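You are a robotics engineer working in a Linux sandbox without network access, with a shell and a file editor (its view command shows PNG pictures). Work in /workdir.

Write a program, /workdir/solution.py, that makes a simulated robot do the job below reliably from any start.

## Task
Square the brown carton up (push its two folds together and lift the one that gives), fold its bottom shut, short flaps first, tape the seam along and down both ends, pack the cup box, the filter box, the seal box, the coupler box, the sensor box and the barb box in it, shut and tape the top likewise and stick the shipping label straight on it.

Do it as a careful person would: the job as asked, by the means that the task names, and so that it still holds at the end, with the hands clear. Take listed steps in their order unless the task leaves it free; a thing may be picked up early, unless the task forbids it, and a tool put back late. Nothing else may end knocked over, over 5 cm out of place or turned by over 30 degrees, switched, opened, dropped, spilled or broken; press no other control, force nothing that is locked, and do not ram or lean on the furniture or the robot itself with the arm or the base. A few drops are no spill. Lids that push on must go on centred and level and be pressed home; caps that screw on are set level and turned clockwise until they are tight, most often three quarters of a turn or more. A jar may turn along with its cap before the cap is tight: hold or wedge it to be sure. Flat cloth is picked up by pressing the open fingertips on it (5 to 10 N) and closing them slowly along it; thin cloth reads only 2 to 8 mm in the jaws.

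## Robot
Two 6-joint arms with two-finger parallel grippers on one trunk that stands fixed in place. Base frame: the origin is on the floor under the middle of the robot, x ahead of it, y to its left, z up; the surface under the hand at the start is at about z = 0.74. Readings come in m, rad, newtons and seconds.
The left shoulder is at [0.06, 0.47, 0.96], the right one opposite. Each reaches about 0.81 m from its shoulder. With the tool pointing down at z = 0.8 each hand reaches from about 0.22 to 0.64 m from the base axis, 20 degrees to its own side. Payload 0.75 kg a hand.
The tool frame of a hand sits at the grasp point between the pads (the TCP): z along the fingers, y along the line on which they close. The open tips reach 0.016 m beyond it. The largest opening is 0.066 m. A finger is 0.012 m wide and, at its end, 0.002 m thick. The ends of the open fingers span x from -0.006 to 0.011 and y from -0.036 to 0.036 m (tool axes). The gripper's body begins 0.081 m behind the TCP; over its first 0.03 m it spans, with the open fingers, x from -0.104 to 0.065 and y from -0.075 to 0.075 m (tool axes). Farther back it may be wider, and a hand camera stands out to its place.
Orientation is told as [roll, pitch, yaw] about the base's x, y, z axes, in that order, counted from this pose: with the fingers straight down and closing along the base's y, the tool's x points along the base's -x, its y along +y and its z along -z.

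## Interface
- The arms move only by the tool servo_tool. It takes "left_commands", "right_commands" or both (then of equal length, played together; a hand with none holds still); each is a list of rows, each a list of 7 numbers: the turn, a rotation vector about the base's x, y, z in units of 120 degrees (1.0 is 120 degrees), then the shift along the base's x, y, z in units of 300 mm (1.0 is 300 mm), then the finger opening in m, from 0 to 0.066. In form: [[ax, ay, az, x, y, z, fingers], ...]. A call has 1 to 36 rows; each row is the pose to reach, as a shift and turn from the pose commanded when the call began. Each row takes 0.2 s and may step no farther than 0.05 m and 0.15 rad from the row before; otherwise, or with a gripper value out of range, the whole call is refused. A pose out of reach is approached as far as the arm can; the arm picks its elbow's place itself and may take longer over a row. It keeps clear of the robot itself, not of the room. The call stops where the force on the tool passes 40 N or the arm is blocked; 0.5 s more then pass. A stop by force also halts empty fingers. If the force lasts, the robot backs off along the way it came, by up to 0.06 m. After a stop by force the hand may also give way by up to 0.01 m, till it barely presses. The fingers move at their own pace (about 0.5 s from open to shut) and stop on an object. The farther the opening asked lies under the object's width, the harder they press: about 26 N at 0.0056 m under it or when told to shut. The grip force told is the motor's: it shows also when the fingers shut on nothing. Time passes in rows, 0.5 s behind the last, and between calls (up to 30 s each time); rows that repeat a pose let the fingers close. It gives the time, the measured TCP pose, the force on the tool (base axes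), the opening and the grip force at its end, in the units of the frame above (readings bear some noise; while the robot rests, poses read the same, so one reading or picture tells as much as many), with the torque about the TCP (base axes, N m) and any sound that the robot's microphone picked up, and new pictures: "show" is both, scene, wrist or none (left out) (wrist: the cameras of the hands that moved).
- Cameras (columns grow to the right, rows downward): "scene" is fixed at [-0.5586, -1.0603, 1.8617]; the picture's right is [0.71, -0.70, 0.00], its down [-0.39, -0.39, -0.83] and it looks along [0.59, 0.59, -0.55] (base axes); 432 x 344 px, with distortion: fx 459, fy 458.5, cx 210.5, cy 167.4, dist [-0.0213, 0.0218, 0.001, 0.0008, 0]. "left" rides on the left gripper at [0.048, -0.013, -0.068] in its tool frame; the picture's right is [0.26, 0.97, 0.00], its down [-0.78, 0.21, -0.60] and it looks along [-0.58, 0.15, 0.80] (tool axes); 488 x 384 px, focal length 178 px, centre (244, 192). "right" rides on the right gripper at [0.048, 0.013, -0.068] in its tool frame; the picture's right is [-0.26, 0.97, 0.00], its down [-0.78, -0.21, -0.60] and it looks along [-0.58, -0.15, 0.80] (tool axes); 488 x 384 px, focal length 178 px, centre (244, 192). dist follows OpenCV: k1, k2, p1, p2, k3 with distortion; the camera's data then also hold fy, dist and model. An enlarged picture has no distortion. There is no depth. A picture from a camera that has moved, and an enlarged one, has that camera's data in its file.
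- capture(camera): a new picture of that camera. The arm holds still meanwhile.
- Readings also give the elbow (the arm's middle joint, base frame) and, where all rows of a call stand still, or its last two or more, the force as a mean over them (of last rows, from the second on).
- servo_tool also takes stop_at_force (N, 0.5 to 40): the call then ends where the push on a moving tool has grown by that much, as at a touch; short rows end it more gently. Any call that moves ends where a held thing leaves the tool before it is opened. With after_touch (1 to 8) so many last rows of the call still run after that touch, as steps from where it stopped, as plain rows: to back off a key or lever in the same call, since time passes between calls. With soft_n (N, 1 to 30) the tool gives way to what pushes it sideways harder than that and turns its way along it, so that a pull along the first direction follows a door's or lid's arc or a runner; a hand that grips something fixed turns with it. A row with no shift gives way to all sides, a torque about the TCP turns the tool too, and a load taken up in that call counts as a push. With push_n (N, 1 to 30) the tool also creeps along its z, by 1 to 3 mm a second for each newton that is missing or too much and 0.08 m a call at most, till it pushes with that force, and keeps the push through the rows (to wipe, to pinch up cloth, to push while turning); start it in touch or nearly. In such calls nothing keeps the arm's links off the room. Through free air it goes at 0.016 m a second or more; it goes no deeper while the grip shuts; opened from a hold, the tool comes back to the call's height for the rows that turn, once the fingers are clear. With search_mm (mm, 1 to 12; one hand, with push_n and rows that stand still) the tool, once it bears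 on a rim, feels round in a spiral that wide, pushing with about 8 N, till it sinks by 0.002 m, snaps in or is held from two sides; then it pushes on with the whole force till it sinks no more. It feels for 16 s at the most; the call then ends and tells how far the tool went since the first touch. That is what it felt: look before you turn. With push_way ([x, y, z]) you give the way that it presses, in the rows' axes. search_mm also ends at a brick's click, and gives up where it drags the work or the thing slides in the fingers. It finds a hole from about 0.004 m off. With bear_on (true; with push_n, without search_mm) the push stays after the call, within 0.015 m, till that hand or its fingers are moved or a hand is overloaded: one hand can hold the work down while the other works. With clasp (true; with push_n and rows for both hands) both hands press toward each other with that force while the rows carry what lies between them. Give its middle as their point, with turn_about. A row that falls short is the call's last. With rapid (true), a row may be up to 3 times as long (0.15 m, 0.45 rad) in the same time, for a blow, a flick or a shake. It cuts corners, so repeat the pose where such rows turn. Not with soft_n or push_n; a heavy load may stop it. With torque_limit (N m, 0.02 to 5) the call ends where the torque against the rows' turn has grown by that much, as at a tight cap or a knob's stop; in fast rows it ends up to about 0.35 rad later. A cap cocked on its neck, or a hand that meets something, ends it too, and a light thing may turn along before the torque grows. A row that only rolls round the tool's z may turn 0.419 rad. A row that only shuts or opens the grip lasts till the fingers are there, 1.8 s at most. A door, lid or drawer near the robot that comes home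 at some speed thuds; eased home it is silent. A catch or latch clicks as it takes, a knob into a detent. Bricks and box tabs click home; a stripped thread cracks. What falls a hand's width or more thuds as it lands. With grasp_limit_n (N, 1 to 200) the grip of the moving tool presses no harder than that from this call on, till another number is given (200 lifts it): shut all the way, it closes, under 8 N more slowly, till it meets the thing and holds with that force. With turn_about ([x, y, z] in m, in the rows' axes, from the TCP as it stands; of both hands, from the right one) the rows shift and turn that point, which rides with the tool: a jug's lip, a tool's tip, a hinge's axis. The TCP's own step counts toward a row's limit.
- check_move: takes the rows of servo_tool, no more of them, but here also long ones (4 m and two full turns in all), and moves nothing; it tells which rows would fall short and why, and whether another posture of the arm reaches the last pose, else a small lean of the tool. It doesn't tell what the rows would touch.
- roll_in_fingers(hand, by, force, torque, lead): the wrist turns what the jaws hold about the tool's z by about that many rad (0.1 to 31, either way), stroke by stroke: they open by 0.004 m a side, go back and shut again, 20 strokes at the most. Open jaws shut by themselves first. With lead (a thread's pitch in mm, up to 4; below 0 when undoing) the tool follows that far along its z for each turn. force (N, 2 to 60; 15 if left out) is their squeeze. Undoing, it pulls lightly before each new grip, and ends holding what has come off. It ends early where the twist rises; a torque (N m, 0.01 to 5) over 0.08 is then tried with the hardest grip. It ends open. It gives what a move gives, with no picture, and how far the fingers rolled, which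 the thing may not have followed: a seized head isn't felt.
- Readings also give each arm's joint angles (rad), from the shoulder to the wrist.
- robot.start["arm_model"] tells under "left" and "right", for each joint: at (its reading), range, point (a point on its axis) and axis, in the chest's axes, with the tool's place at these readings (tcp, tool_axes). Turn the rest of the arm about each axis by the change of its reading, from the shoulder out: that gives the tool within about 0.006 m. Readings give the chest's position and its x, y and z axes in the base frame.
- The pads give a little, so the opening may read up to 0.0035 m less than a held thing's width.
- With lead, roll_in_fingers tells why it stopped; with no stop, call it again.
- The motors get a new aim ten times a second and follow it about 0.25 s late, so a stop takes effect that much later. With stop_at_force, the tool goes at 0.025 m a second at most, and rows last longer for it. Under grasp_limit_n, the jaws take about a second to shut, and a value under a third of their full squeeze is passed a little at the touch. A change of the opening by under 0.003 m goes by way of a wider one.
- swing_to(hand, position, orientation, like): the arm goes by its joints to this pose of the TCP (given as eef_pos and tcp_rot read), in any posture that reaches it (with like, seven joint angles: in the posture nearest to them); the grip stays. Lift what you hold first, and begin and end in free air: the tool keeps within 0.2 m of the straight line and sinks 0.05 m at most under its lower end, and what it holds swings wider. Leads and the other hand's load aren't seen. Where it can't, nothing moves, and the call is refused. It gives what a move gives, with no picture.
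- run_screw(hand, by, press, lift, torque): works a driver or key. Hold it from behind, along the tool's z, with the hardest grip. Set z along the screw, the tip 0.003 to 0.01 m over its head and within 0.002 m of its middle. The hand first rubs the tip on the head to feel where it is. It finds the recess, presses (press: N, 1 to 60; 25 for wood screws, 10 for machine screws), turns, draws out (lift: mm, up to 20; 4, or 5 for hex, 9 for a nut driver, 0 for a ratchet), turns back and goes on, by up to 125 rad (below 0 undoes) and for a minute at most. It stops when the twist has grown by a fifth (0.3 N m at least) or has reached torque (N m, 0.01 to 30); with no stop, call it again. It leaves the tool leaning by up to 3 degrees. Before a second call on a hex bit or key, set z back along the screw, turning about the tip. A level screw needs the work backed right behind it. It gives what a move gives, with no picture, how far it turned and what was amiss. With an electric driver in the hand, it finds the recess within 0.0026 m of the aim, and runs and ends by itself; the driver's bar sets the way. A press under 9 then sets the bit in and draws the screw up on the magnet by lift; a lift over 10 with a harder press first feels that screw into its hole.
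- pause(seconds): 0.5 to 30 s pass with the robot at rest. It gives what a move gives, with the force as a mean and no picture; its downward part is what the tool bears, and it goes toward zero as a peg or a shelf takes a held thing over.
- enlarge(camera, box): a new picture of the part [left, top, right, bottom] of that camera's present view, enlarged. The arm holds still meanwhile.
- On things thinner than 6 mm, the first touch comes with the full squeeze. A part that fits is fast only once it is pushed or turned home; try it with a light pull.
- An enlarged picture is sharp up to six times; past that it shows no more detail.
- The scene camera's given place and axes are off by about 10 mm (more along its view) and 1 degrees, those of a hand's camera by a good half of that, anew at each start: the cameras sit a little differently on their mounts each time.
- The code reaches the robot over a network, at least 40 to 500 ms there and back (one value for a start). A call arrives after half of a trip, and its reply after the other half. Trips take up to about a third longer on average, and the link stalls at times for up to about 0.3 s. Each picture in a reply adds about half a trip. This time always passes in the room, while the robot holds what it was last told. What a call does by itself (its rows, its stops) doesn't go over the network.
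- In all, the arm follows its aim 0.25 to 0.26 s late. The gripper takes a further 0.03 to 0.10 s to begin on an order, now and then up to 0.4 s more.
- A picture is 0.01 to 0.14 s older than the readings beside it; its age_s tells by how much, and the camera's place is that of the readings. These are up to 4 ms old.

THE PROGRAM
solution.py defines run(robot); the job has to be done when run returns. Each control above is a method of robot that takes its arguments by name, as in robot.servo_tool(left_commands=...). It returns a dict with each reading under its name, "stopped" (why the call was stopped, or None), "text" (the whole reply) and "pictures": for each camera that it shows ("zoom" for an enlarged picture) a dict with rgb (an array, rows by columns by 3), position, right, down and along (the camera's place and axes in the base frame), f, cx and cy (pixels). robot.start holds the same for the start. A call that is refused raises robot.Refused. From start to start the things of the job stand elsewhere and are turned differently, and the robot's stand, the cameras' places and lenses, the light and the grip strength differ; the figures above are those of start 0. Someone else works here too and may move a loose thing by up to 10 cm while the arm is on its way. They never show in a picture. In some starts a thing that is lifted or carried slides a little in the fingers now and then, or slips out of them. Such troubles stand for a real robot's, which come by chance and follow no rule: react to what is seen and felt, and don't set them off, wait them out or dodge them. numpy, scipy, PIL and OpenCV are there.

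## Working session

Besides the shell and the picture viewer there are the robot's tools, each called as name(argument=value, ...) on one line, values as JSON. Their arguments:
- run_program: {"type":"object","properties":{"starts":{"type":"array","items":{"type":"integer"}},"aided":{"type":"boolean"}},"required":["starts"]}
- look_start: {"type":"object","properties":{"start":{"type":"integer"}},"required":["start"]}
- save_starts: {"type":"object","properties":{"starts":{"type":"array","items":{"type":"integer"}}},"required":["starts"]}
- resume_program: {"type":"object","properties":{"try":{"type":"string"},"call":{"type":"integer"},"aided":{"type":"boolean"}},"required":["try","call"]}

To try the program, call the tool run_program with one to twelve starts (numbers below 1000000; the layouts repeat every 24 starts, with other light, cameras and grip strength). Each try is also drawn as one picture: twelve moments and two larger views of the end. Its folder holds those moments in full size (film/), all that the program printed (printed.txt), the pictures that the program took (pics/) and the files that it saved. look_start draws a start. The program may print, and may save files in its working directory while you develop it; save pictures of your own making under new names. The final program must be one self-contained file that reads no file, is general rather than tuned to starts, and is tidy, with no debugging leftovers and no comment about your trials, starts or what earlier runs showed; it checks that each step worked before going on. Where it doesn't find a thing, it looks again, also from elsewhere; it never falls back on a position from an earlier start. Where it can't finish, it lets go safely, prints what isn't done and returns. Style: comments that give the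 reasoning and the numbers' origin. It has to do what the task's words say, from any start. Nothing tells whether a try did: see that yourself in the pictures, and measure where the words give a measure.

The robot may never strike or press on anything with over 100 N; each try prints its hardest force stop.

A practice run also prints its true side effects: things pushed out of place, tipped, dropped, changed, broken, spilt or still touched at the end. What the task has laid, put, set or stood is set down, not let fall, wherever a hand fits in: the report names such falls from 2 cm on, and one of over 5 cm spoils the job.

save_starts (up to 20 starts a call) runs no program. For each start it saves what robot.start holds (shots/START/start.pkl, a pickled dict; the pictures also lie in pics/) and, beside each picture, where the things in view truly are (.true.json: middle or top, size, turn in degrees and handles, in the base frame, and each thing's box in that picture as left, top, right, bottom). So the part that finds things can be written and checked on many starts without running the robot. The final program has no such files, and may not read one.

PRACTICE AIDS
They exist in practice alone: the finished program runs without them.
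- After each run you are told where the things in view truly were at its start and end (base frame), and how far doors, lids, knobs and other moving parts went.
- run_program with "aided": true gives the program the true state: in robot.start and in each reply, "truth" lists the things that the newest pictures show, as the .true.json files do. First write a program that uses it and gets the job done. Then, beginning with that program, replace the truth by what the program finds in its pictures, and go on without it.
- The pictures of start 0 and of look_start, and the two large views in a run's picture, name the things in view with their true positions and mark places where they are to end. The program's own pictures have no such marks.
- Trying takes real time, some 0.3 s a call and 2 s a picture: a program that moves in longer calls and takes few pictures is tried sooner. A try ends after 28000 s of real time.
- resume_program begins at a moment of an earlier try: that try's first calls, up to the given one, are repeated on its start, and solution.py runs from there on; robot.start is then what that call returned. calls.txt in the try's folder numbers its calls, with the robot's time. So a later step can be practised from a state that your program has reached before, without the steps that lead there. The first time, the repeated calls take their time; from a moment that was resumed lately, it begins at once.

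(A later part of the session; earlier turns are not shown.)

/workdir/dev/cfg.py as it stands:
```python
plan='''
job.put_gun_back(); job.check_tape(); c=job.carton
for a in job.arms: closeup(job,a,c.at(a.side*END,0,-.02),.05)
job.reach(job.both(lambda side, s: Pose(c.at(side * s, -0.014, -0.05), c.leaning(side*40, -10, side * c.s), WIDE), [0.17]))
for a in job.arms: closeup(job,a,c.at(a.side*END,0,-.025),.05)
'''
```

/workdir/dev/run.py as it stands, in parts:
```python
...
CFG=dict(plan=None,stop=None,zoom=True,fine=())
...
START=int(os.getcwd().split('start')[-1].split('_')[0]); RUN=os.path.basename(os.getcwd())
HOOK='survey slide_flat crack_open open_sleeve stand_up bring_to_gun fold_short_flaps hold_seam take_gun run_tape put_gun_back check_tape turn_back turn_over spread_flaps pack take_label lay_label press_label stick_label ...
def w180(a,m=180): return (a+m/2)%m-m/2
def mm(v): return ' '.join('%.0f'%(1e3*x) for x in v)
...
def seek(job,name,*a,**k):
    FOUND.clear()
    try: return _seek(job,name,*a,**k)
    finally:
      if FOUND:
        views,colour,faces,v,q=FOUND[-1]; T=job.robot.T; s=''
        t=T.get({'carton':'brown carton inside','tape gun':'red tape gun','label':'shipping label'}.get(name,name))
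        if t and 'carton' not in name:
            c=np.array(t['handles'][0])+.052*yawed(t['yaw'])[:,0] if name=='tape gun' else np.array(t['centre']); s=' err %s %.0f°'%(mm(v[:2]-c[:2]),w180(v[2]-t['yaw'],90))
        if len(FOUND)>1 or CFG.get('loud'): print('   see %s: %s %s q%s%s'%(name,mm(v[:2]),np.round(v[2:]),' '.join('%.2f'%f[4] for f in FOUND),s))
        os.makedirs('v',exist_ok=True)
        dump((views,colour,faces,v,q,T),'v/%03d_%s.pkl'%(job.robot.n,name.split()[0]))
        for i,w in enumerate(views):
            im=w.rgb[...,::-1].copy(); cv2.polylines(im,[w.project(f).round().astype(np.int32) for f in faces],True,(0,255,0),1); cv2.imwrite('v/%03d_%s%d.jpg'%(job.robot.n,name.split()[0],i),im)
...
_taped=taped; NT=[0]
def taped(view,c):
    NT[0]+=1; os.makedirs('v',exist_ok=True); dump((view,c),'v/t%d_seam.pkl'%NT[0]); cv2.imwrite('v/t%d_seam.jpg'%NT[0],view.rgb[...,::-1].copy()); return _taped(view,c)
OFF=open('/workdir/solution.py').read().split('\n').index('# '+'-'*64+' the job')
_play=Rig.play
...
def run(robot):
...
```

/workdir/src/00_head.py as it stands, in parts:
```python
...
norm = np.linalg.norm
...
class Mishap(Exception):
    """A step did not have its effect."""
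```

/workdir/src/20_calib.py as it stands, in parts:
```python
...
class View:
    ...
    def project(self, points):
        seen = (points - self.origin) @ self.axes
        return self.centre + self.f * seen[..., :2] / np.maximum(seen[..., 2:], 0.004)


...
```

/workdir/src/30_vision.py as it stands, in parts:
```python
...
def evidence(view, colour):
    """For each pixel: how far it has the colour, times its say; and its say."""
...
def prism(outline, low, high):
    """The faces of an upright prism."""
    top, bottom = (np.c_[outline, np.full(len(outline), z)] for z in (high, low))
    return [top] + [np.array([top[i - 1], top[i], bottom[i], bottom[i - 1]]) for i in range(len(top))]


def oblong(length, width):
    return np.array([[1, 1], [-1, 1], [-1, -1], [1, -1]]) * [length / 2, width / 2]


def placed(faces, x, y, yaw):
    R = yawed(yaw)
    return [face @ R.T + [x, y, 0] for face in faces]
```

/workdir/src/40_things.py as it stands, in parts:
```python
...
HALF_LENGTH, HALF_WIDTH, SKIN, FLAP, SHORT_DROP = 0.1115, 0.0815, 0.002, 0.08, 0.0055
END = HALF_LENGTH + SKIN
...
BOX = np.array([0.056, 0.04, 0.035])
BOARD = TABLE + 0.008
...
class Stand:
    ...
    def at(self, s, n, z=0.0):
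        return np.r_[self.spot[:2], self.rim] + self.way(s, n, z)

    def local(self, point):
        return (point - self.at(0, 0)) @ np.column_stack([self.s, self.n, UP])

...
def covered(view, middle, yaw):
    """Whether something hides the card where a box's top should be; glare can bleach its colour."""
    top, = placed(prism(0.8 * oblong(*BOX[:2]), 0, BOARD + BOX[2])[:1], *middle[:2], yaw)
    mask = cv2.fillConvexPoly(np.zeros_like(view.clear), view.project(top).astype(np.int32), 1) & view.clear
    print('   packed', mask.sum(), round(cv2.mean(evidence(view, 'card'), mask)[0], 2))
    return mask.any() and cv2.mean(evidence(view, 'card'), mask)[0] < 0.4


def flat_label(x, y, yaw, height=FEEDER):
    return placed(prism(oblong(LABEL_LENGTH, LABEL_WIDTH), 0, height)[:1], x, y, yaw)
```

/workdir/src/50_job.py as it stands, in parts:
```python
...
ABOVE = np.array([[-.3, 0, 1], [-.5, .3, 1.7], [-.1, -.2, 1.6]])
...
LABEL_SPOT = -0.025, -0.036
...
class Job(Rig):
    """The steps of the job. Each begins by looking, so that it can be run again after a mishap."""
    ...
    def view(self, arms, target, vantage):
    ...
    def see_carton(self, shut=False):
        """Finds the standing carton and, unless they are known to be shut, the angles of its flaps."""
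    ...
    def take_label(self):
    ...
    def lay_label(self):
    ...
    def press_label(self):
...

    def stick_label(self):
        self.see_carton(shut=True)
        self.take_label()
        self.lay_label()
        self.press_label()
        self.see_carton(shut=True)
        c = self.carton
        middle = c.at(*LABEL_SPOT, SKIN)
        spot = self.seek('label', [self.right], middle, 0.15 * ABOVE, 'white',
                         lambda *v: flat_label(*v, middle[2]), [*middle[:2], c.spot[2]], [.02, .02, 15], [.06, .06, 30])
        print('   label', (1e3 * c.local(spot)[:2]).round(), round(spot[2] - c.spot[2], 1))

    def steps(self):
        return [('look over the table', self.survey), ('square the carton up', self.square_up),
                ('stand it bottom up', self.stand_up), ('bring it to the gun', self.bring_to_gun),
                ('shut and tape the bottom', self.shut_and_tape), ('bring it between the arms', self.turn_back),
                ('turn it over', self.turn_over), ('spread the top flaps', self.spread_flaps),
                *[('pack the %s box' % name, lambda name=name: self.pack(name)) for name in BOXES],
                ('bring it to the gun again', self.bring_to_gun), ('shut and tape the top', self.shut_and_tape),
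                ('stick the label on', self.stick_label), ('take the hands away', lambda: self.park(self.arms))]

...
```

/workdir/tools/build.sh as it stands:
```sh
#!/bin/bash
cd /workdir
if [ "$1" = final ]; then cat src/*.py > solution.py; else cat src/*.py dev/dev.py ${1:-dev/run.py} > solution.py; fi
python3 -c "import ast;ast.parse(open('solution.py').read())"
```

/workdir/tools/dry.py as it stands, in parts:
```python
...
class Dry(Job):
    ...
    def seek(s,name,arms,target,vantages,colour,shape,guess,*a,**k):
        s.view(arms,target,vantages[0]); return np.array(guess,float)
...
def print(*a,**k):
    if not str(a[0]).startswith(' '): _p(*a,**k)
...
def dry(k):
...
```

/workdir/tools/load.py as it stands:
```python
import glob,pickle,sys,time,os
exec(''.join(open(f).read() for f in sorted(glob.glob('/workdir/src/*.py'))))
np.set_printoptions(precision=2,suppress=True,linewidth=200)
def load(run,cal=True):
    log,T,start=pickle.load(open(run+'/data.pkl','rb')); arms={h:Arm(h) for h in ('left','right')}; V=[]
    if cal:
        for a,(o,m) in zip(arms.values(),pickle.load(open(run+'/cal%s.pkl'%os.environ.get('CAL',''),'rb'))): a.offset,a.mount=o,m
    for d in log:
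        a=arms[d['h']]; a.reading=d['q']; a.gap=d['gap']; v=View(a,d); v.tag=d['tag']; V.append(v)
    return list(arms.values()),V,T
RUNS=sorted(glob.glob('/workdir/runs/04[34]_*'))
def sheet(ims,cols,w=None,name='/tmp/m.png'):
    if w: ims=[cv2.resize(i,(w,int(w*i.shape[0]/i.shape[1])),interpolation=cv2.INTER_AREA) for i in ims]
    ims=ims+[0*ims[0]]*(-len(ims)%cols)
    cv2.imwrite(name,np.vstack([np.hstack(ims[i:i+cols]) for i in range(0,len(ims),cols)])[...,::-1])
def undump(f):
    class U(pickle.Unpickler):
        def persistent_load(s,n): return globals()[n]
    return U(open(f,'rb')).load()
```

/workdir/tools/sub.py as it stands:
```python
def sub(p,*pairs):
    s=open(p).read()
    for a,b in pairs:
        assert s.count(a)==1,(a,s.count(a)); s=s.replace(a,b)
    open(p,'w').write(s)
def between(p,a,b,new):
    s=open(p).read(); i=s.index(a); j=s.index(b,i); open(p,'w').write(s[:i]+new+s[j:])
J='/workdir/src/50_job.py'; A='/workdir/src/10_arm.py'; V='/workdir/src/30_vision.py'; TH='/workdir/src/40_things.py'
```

```bash
cd /workdir && cat tools/dry.py
```

```text
import os;os.environ['OMP_NUM_THREADS']=os.environ['OPENBLAS_NUM_THREADS']='1'
exec(open('/workdir/tools/load.py').read())
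import inspect
LAY=pickle.load(open('/workdir/lay.pkl','rb'))
for r in sorted(glob.glob('/workdir/runs/*/data.pkl')):
    k=int(r.split('start')[1].split('/')[0])
    if k<24 and r[14:17] in('043','044'): LAY[k]={**pickle.load(open(r,'rb'))[1],**LAY[k]}
EDGE=pickle.load(open('/workdir/edges.pkl','rb')) if os.path.exists('/workdir/edges.pkl') else {}
for f in glob.glob('/workdir/states/lay*.pk'):
    k=int(f[19:-3]); T,EDGE[k]=pickle.load(open(f,'rb')); LAY[k]={**LAY[k],**T}
def grid(xs,ys,zs): return np.array(list(itertools.product(xs,ys,zs)),float)
BODY=np.vstack([grid([-.015,0,.015],np.linspace(-.075,.075,7),[-.097,-.127]),grid([-.025,.025],[-.035,.035],[-.15,-.18,-.216]),
  [[x,y,z] for x,z in((-.1045,-.112),(-.0665,-.13),(-.115,-.135),(-.04,-.15)) for y in(-.021,.021)],grid([.044,.068],[-.027,.027],[-.083,-.107])])
def cloud(arm,P):
    p,R,pts,_=arm.chain(P.q); g=max(P.gap,.021 if arm.load[0] else 0)/2
    fin=np.array([[x,k*(g+w*t),-.097*t] for t in(0,.2,.4,.6,.8) for k in(1,-1) for w in(0,.042) for x in(-.006-.016*t,.008+.01*t)])
    L=[fin,BODY.copy()]; L[1][:42,1]*=max(.052,g+.042)/.075
    if arm.load[0]:
        G=np.vstack([np.c_[.0565*RING[::4]+GUN_ROLL[:2],np.full(9,z)] for z in(-.025,.025)]+[[[-.3,.034,0],[-.25,.034,0]]]); L.append(arm.point+G@GUN_IN_HAND.T)
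    c=p+np.vstack(L)@R.T
    fore=np.linspace(pts[2],pts[3],9)
    return np.vstack([c,fore]),np.r_[np.zeros(len(c)),np.full(9,.033)]
def box(c,r,centre,size,yaw):
    d=abs((c-centre)@(yawed(yaw) if np.isscalar(yaw) else yaw))-np.array(size)/2
    d=norm(np.maximum(d,0),axis=1)+np.minimum(d.max(1),0)-r
    return d.min(),part(d.argmin(),len(d))
def part(i,n): return 'fing' if i<40 else 'rail' if i<82 else 'body' if i<94 else 'mount' if i<102 else 'cam' if i<110 else 'fore' if i>=n-9 else 'gun'
class Dry(Job):
    def __init__(s,k):
        class Rb: start=pickle.load(open('/workdir/shots/%d/start.pkl'%k,'rb'))
        super().__init__(Rb); s.T=T=LAY[k]; s.rep={}; s.rows=0; s.pics=0; s.gone=set()
        s.E=EDGE.get(k,(min(.35,max(.2,T['brown carton']['centre'][0]-.16)),0))
    def anchor(s,arm):
        if s.edge is not None: s.flag(s.where()[0],arm.name[0]+' SWING',-abs(arm.posture.q-arm.reading)[3]*.0573)
        arm.command=arm.aim(arm.posture,0.0); arm.reading=arm.posture.q
    def survey(s):
        T=s.T
        for a in s.arms: a.adopt(Posture(CALIBRATION[-1],WIDE)); s.anchor(a)
        s.edge=s.E; t=T['brown carton']; s.carton=Stand(*t['centre'][:2],t['yaw']+180,TABLE)
        t=T['red tape gun']; s.gun=np.r_[(np.array(t['handles'][0])+.052*yawed(t['yaw'])[:,0])[:2],t['yaw']]
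        t=T['shipping label']; s.label=np.r_[t['centre'][:2],t['yaw']+90]
        for n in BOXES: t=T.get(n+' box',T['parts board']); s.boxes[n]=np.r_[t['centre'][:2],t['yaw']]
    def seek(s,name,arms,target,vantages,colour,shape,guess,*a,**k):
        s.view(arms,target,vantages[0]); return np.array(guess,float)
    def look(s,arms): s.pics+=len(arms); return []
    def feel_table(s): pass
    def see_seat(s): pass
    def pack(s,name): s.gone.add(name); super().pack(name)
    def check(s,ok,what): pass
    def where(s):
        f=sys._getframe(); names=[]
        while f: names.append((f.f_code.co_name,f.f_lineno,f.f_code.co_filename)); f=f.f_back
        tr=any(n[0]=='travel' for n in names); s.gl=any(n[0]=='glide' for n in names)
        own=[n for n in names if n[2]=='<string>' and n[0] in Job.__dict__ and n[0] not in('reach','seek','view','both','park')] or [('end',0)]
        return own[-1][0]+('.'+own[0][0] if len(own)>1 else '')+(':%d'%(own[0][1]-OFF))+('T' if tr else ''),tr
    def flag(s,w,k,v,txt=''):
        d=s.rep.setdefault(w,{})
        if k not in d or v<d[k][0]: d[k]=v,txt
    def move(s,paths,*a,**k):
        w,_=s.where()
        for arm in paths:
            def fol(pose,last,arm=arm):
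                q=Arm.follow(arm,pose,last); p,R=arm.chain(q)[:2]
                e=norm(p+R@arm.point-pose.p-pose.R@arm.point); an=np.degrees(norm(rotvec(R@pose.R.T)))
                if e>.002: s.flag(w,arm.name[0]+' IKmm',-e)
                if an>3: s.flag(w,arm.name[0]+' IKdeg',-an/1e3,'q%s'%''.join(str(i) for i in range(6) if q[i]<LOWEST[i]+.02 or q[i]>HIGHEST[i]-.02))
                if abs(q[4])<.15: s.flag(w,arm.name[0]+' STRAIGHT',-abs(np.sin(q[3]))/10,'dq4 %.2f'%abs(q-last)[3])
                if abs(q-last).max()>.5: s.flag(w,arm.name[0]+' jump',-abs(q-last).max()*.0573)
                return q
            arm.follow=fol
        super().move(paths,*a,**k)
        for arm in paths: del arm.follow
    def play(s,tracks,rest=0):
        w,tr=s.where(); T=s.T; n=len(next(iter(tracks.values())))
        for i in list(range(0,n,1 if tr else 3))+[n-1]:
            C={a:cloud(a,tracks[a][i] if a in tracks else a.posture) for a in s.arms}
            (c1,r1),(c2,r2)=C.values(); D=norm(c1[:,None]-c2,axis=2)-r1[:,None]-r2
            if D.min()<.012: u,v=np.unravel_index(D.argmin(),D.shape); s.flag(w,'arms',D.min(),part(u,len(c1))+'/'+part(v,len(c2)))
            for a in tracks:
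                c,r=C[a]; O={}
                O['table']=box(c,np.r_[-np.ones(40),r[40:110],r[110:-9]-.012,r[-9:]],[s.E[0]+.5,0,.64],[1,3,.2],0)
                O['platform']=box(c,r,[-.02,0,.733],[.36,1.2,.2],0)
                O['poster']=box(c,r,[s.E[0]+.40+.08+.043,-.02,.74+.139-.025],[.1,.62,.32],turned(EY,30))
                if 'leaflet' in T: t=T['leaflet']; M=yawed(t['yaw']+90)@turned(EY,30); O['poster']=box(c,r,t['centre']+M@[.047,0,0],[.1,.42,.3],M)
                t=T['label feeder']; O['feeder']=box(c,r,t['centre'],t['size'],t['yaw'])
                if not s.right.load[0] and not(a is s.right and ('take_gun' in w or 'gun_back' in w) and not tr):
                    G=yawed(s.gun[2]); o=np.r_[s.gun[:2],GUN_LEVEL]-G@(GUN_GRIP*[1,1,0])
                    O['gun']=min([box(c,r,o+G@GUN_ROLL,[.105,.045,.052],s.gun[2]+k) for k in(0,45,90,135)]+[box(c,r,o+G@[-.03,.012,0],[.085,.05,.058],s.gun[2]),box(c,r,o+G@[-.235,.034,0],[.13,.021,.026],s.gun[2])])
                B=[box(c,r,[*v[:2],.7655],BOX,v[2]) for n_,v in s.boxes.items() if n_ not in s.gone]
                if B: O['boxes']=min(B)
                t=T['parts board']; O['board']=box(c,r,t['centre'],t['size'],t['yaw'])
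                k=s.carton
                if k.rim>.8 and (tr or 'pack' in w or 'gun_back' in w or 'take_gun' in w or 'run_tape' in w or 'label' in w):
                    M=np.c_[k.s,k.n,UP]; j=0; r=r if tr or 'pack' in w else np.r_[-np.ones(40),r[40:]]
                    B=[box(c[j:],r[j:],k.at(e*HALF_LENGTH,0,(TABLE-k.rim)/2),[.004,.167,k.rim-TABLE],M) for e in(1,-1)]+[box(c[j:],r[j:],k.at(0,e*HALF_WIDTH,(TABLE-k.rim)/2),[.227,.004,k.rim-TABLE],M) for e in(1,-1)]
                    if len(s.flaps) and s.ceiling>k.rim+.02:
                        for e in(1,-1):
                            B.append(box(c,r,k.on_short(e,s.flaps[0],.04),[.004,.16,.08],turned(k.n,-e*s.flaps[0]*-1)@M))
                            B.append(box(c,r,k.on_long(e,s.flaps[1],.04),[.223,.004,.08],turned(k.s,-e*s.flaps[1])@M))
                    O['carton']=min(B)
                for k,(d,t) in O.items():
                    if d<(.003 if k in('boxes','board') else .008): s.flag(w,a.name[0]+' '+k,d,t)
        super().play(tracks,rest)
        if os.environ.get('Q') and any(k in w for k in os.environ['Q'].split(',')): print('^'*(s.carton.rim==UPRIGHT)+w[-14:],*[a.name[0]+str(a.posture.q[3:].round(1)) for a in tracks],end='; ',flush=True)
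    def send(s,arms,rows):
        s.rows+=len(rows)+4
        for arm in arms:
            arm.reading=arm.posture.q; w=s.where()[0]
            arm.gap=max(arm.posture.gap,.0218 if 'take_gun' in w or arm.load[0] else .04 if 'pack' in w else 0)
        s.heard='rip '*9+'snap'
def find(views,colour,shape,guess,*a): return np.array(guess,float),1
import builtins; _p=print
def print(*a,**k):
    if not str(a[0]).startswith(' '): _p(*a,**k)
OFF=sum(len(open(f).readlines()) for f in sorted(glob.glob('/workdir/src/*.py'))[:5])
def dry(k):
    J=Dry(k); out=[]
    for name,step in J.steps():
        try: step()
        except Mishap as e: out.append((name,str(e),0,''))
        for w,d in J.rep.items():
            w=('^' if J.carton.rim==UPRIGHT and ('shut' in w or 'bring' in w) else '')+w.replace('shut_and_tape.','')
            out+=[(w,k_,v*1e3,t) for k_,(v,t) in d.items()]
        J.rep={}
    return out,J.rows*.2
if __name__=='__main__':
    from multiprocessing import Pool
    ks=[int(a) for a in sys.argv[1:] if a.isdigit()] or [k for k in range(24) if all(n in LAY[k] for n in('red tape gun','brown carton','shipping label','label feeder','parts board')) and 'handles' in LAY[k]['red tape gun']]; only=[a for a in sys.argv[1:] if not a.isdigit()]
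    A={}; res=Pool(2).map(dry,ks)
    for k,(out,t) in zip(ks,res):
        for w,kind,v,txt in out:
            if 'IKdeg' in kind and v>-8 or 'jump' in kind and v>-36: continue
            A.setdefault(w,{}).setdefault(kind,[]).append((v,k,txt))
    for w in sorted(A,key=lambda w:(w[0]=='^',w.split(':')[-1])):
        l=w+'  '+' | '.join('%s %.0f %s @%d x%d'%(kind,min(L)[0],min(L)[2],min(L)[1],len({k for _,k,_ in L})) for kind,L in A[w].items())
        if not only or any(o in l for o in only): print(l)
    print(len(ks),'layouts, time',np.mean([t for _,t in res]).round())
```

```bash
cd /workdir && python3 - <<'E'
exec(open('tools/sub.py').read())
sub('tools/dry.py',("import builtins;","def covered(*a): return True\nimport builtins;"))
between(J,"    def stick_label(self):","    def steps(self)",'''    def stick_label(self):
        self.see_carton(shut=True)
        self.take_label()
        self.lay_label()
        self.press_label()
        self.see_carton(shut=True)
        middle, yaw = self.carton.at(*LABEL_SPOT, SKIN), self.carton.spot[2]
        spot = self.seek('label', [self.right], middle, 0.15 * ABOVE, 'white', lambda *v: flat_label(*v, middle[2]),
                         [*middle[:2], yaw], [.02, .02, 15], [.04, .04, 30])
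        print('   label', (1e3 * self.carton.local(spot)[:2]).round(), round(spot[2] - yaw, 1))
        if norm(spot[:2] - middle[:2]) > 0.03 or abs(spot[2] - yaw) > 8:
            raise Mishap('the label is not straight on the carton')

''')
sub('dev/run.py',("run_tape put_gun_back","run_tape return_gun"))
E
python3 tools/dry.py tape gun crack Mishap pack 2>&1 | cut -c1-220; : > dev/cfg.py; tools/build.sh
```

```text
multiprocessing.pool.RemoteTraceback: 
"""
Traceback (most recent call last):
  File "<string>", line 1640, in succeeds
  File "<string>", line 1308, in take_gun
  File "<string>", line 1291, in grasp_gun
Mishap: the tape gun is not in the hand

During handling of the above exception, another exception occurred:

Traceback (most recent call last):
  File "/workdir/tools/dry.py", line 120, in dry
    try: step()
         ~~~~^^
  File "<string>", line 1473, in shut_and_tape
  File "<string>", line 1648, in attempt
  File "<string>", line 1641, in succeeds
AttributeError: type object 'Rb' has no attribute 'Refused'
"""

The above exception was the direct cause of the following exception:

Traceback (most recent call last):
  File "/workdir/tools/dry.py", line 130, in <module>
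    A={}; res=Pool(2).map(dry,ks)
              ~~~~~~~~~~~^^^^^^^^
AttributeError: type object 'Rb' has no attribute 'Refused'
```

```bash
cd /workdir && sed -i "s/'take_gun' in w/'_gun' in w.split('.')[-1] and 'bring' not in w/g; s/class Rb: start=/class Rb: Refused=KeyError; start=/; s/'run_tape' in w/'t_tape' in w or 'run_tape' in w or '.roll' in w/" tools/dry.py; python3 tools/dry.py tape gun crack roll pack 2>&1 | cut -c1-200
```

```text
multiprocessing.pool.RemoteTraceback: 
"""
Traceback (most recent call last):
  File "/workdir/tools/dry.py", line 120, in dry
    try: step()
         ~~~~^^
  File "<string>", line 1475, in shut_and_tape
  File "<string>", line 1430, in run_tape
  File "<string>", line 1430, in <genexpr>
  File "<string>", line 1414, in start_tape
  File "<string>", line 1392, in roll
AttributeError: type object 'Rb' has no attribute 'last'
"""

The above exception was the direct cause of the following exception:

Traceback (most recent call last):
  File "/workdir/tools/dry.py", line 130, in <module>
    A={}; res=Pool(2).map(dry,ks)
              ~~~~~~~~~~~^^^^^^^^
AttributeError: type object 'Rb' has no attribute 'last'
```

```bash
cd /workdir && python3 - <<'E'
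exec(open('tools/sub.py').read())
import re
for p in (J,TH):
    s=open(p).read(); s=re.sub(r"\n +print\((' [^\n]*|\))(?=\n)","",s); open(p,'w').write(s)
sub('dev/run.py',("; return _taped(view,c)\n","""
    side=view.arm.side; st=[(side*s,SKIN) for s in np.arange(0,.101,.0125)]+[(side*END,z) for z in(-.012,-.022,-.032)]
    u,v=np.clip(view.project(np.array([[c.at(s,n,z) for n in(-.01,.01,-.036,.036)] for s,z in st])),0,[487,383]).round().astype(int).T
    t=np.log(cv2.blur(view.rgb+4.,(5,3))[v,u]); print(' tint%.0f'%(100*(t[:2]-t[2:]).mean(0).std(1).min()),end=' '); return _taped(view,c)
_cov=covered
def covered(view,m,yaw):
    top,=placed(prism(.8*oblong(*BOX[:2]),0,BOARD+BOX[2])[:1],*m[:2],yaw); k=cv2.fillConvexPoly(np.zeros_like(view.clear),view.project(top).astype(np.int32),1)
    print(' bare%.2f'%cv2.mean(evidence(view,'card'),k)[0],end=' '); return _cov(view,m,yaw)
_roll=Job.roll
def roll(job,*a):
    d=_roll(job,*a); print(' <%.0f p%.0f>'%(d*1e3,job.seat[3]),end=''); return d
Job.roll=roll
"""),("if len(FOUND)>1 or CFG.get('loud'): print(","if name=='label' and v[1]>-.3: print('   label',mm(job.carton.local(v)[:2]),'%.1f q%.2f'%(v[2]-job.carton.spot[2],q))\n        if len(FOUND)>1 or CFG.get('loud'): print("))
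E
grep -n "print" src/*.py; tools/build.sh; python3 tools/dry.py tape gun crack roll pack 2>&1 | cut -c1-200
```

```text
src/50_job.py:858:            print('Trying to %s: %s.' % (name, trouble))
src/50_job.py:876:    print('Not done: %s.' % '; '.join(name for name, _ in steps) if steps else 'Done.')
square_up.crack_open:244  r gun 5 fing @8 x1
square_up.crack_open:246  r gun 5 fing @8 x1
square_up.crack_open:247  r gun -0 fing @8 x1
square_up.crack_open:254  l boxes -4 cam @21 x3
turn_over.carry:317  r gun 6 mount @8 x3
turn_over.carry:318  r gun 6 mount @8 x3
take_gun:530  r IKdeg -8 q5 @23 x1
take_gun:531T  r SWING -8  @11 x20
put_gun_back:568T  r SWING -8  @11 x20
put_gun_back:569  r IKdeg -8 q5 @23 x1
pack:754  l board -1 fing @14 x1
pack.set_box_down:769  l carton 5 cam @2 x20
pack.set_box_down:771  l carton 5 cam @2 x20
bring_to_gun.see_carton:88T  l SWING -22  @8 x2 | r SWING -14  @8 x2
^take_gun:530  r IKdeg -8 q5 @23 x1
^take_gun:531T  r SWING -8  @11 x20
^put_gun_back:568T  r SWING -8  @11 x20
^put_gun_back:569  r IKdeg -8 q5 @23 x1
^roll:607  r platform 5 rail @8 x18
20 layouts, time 1124.0
```

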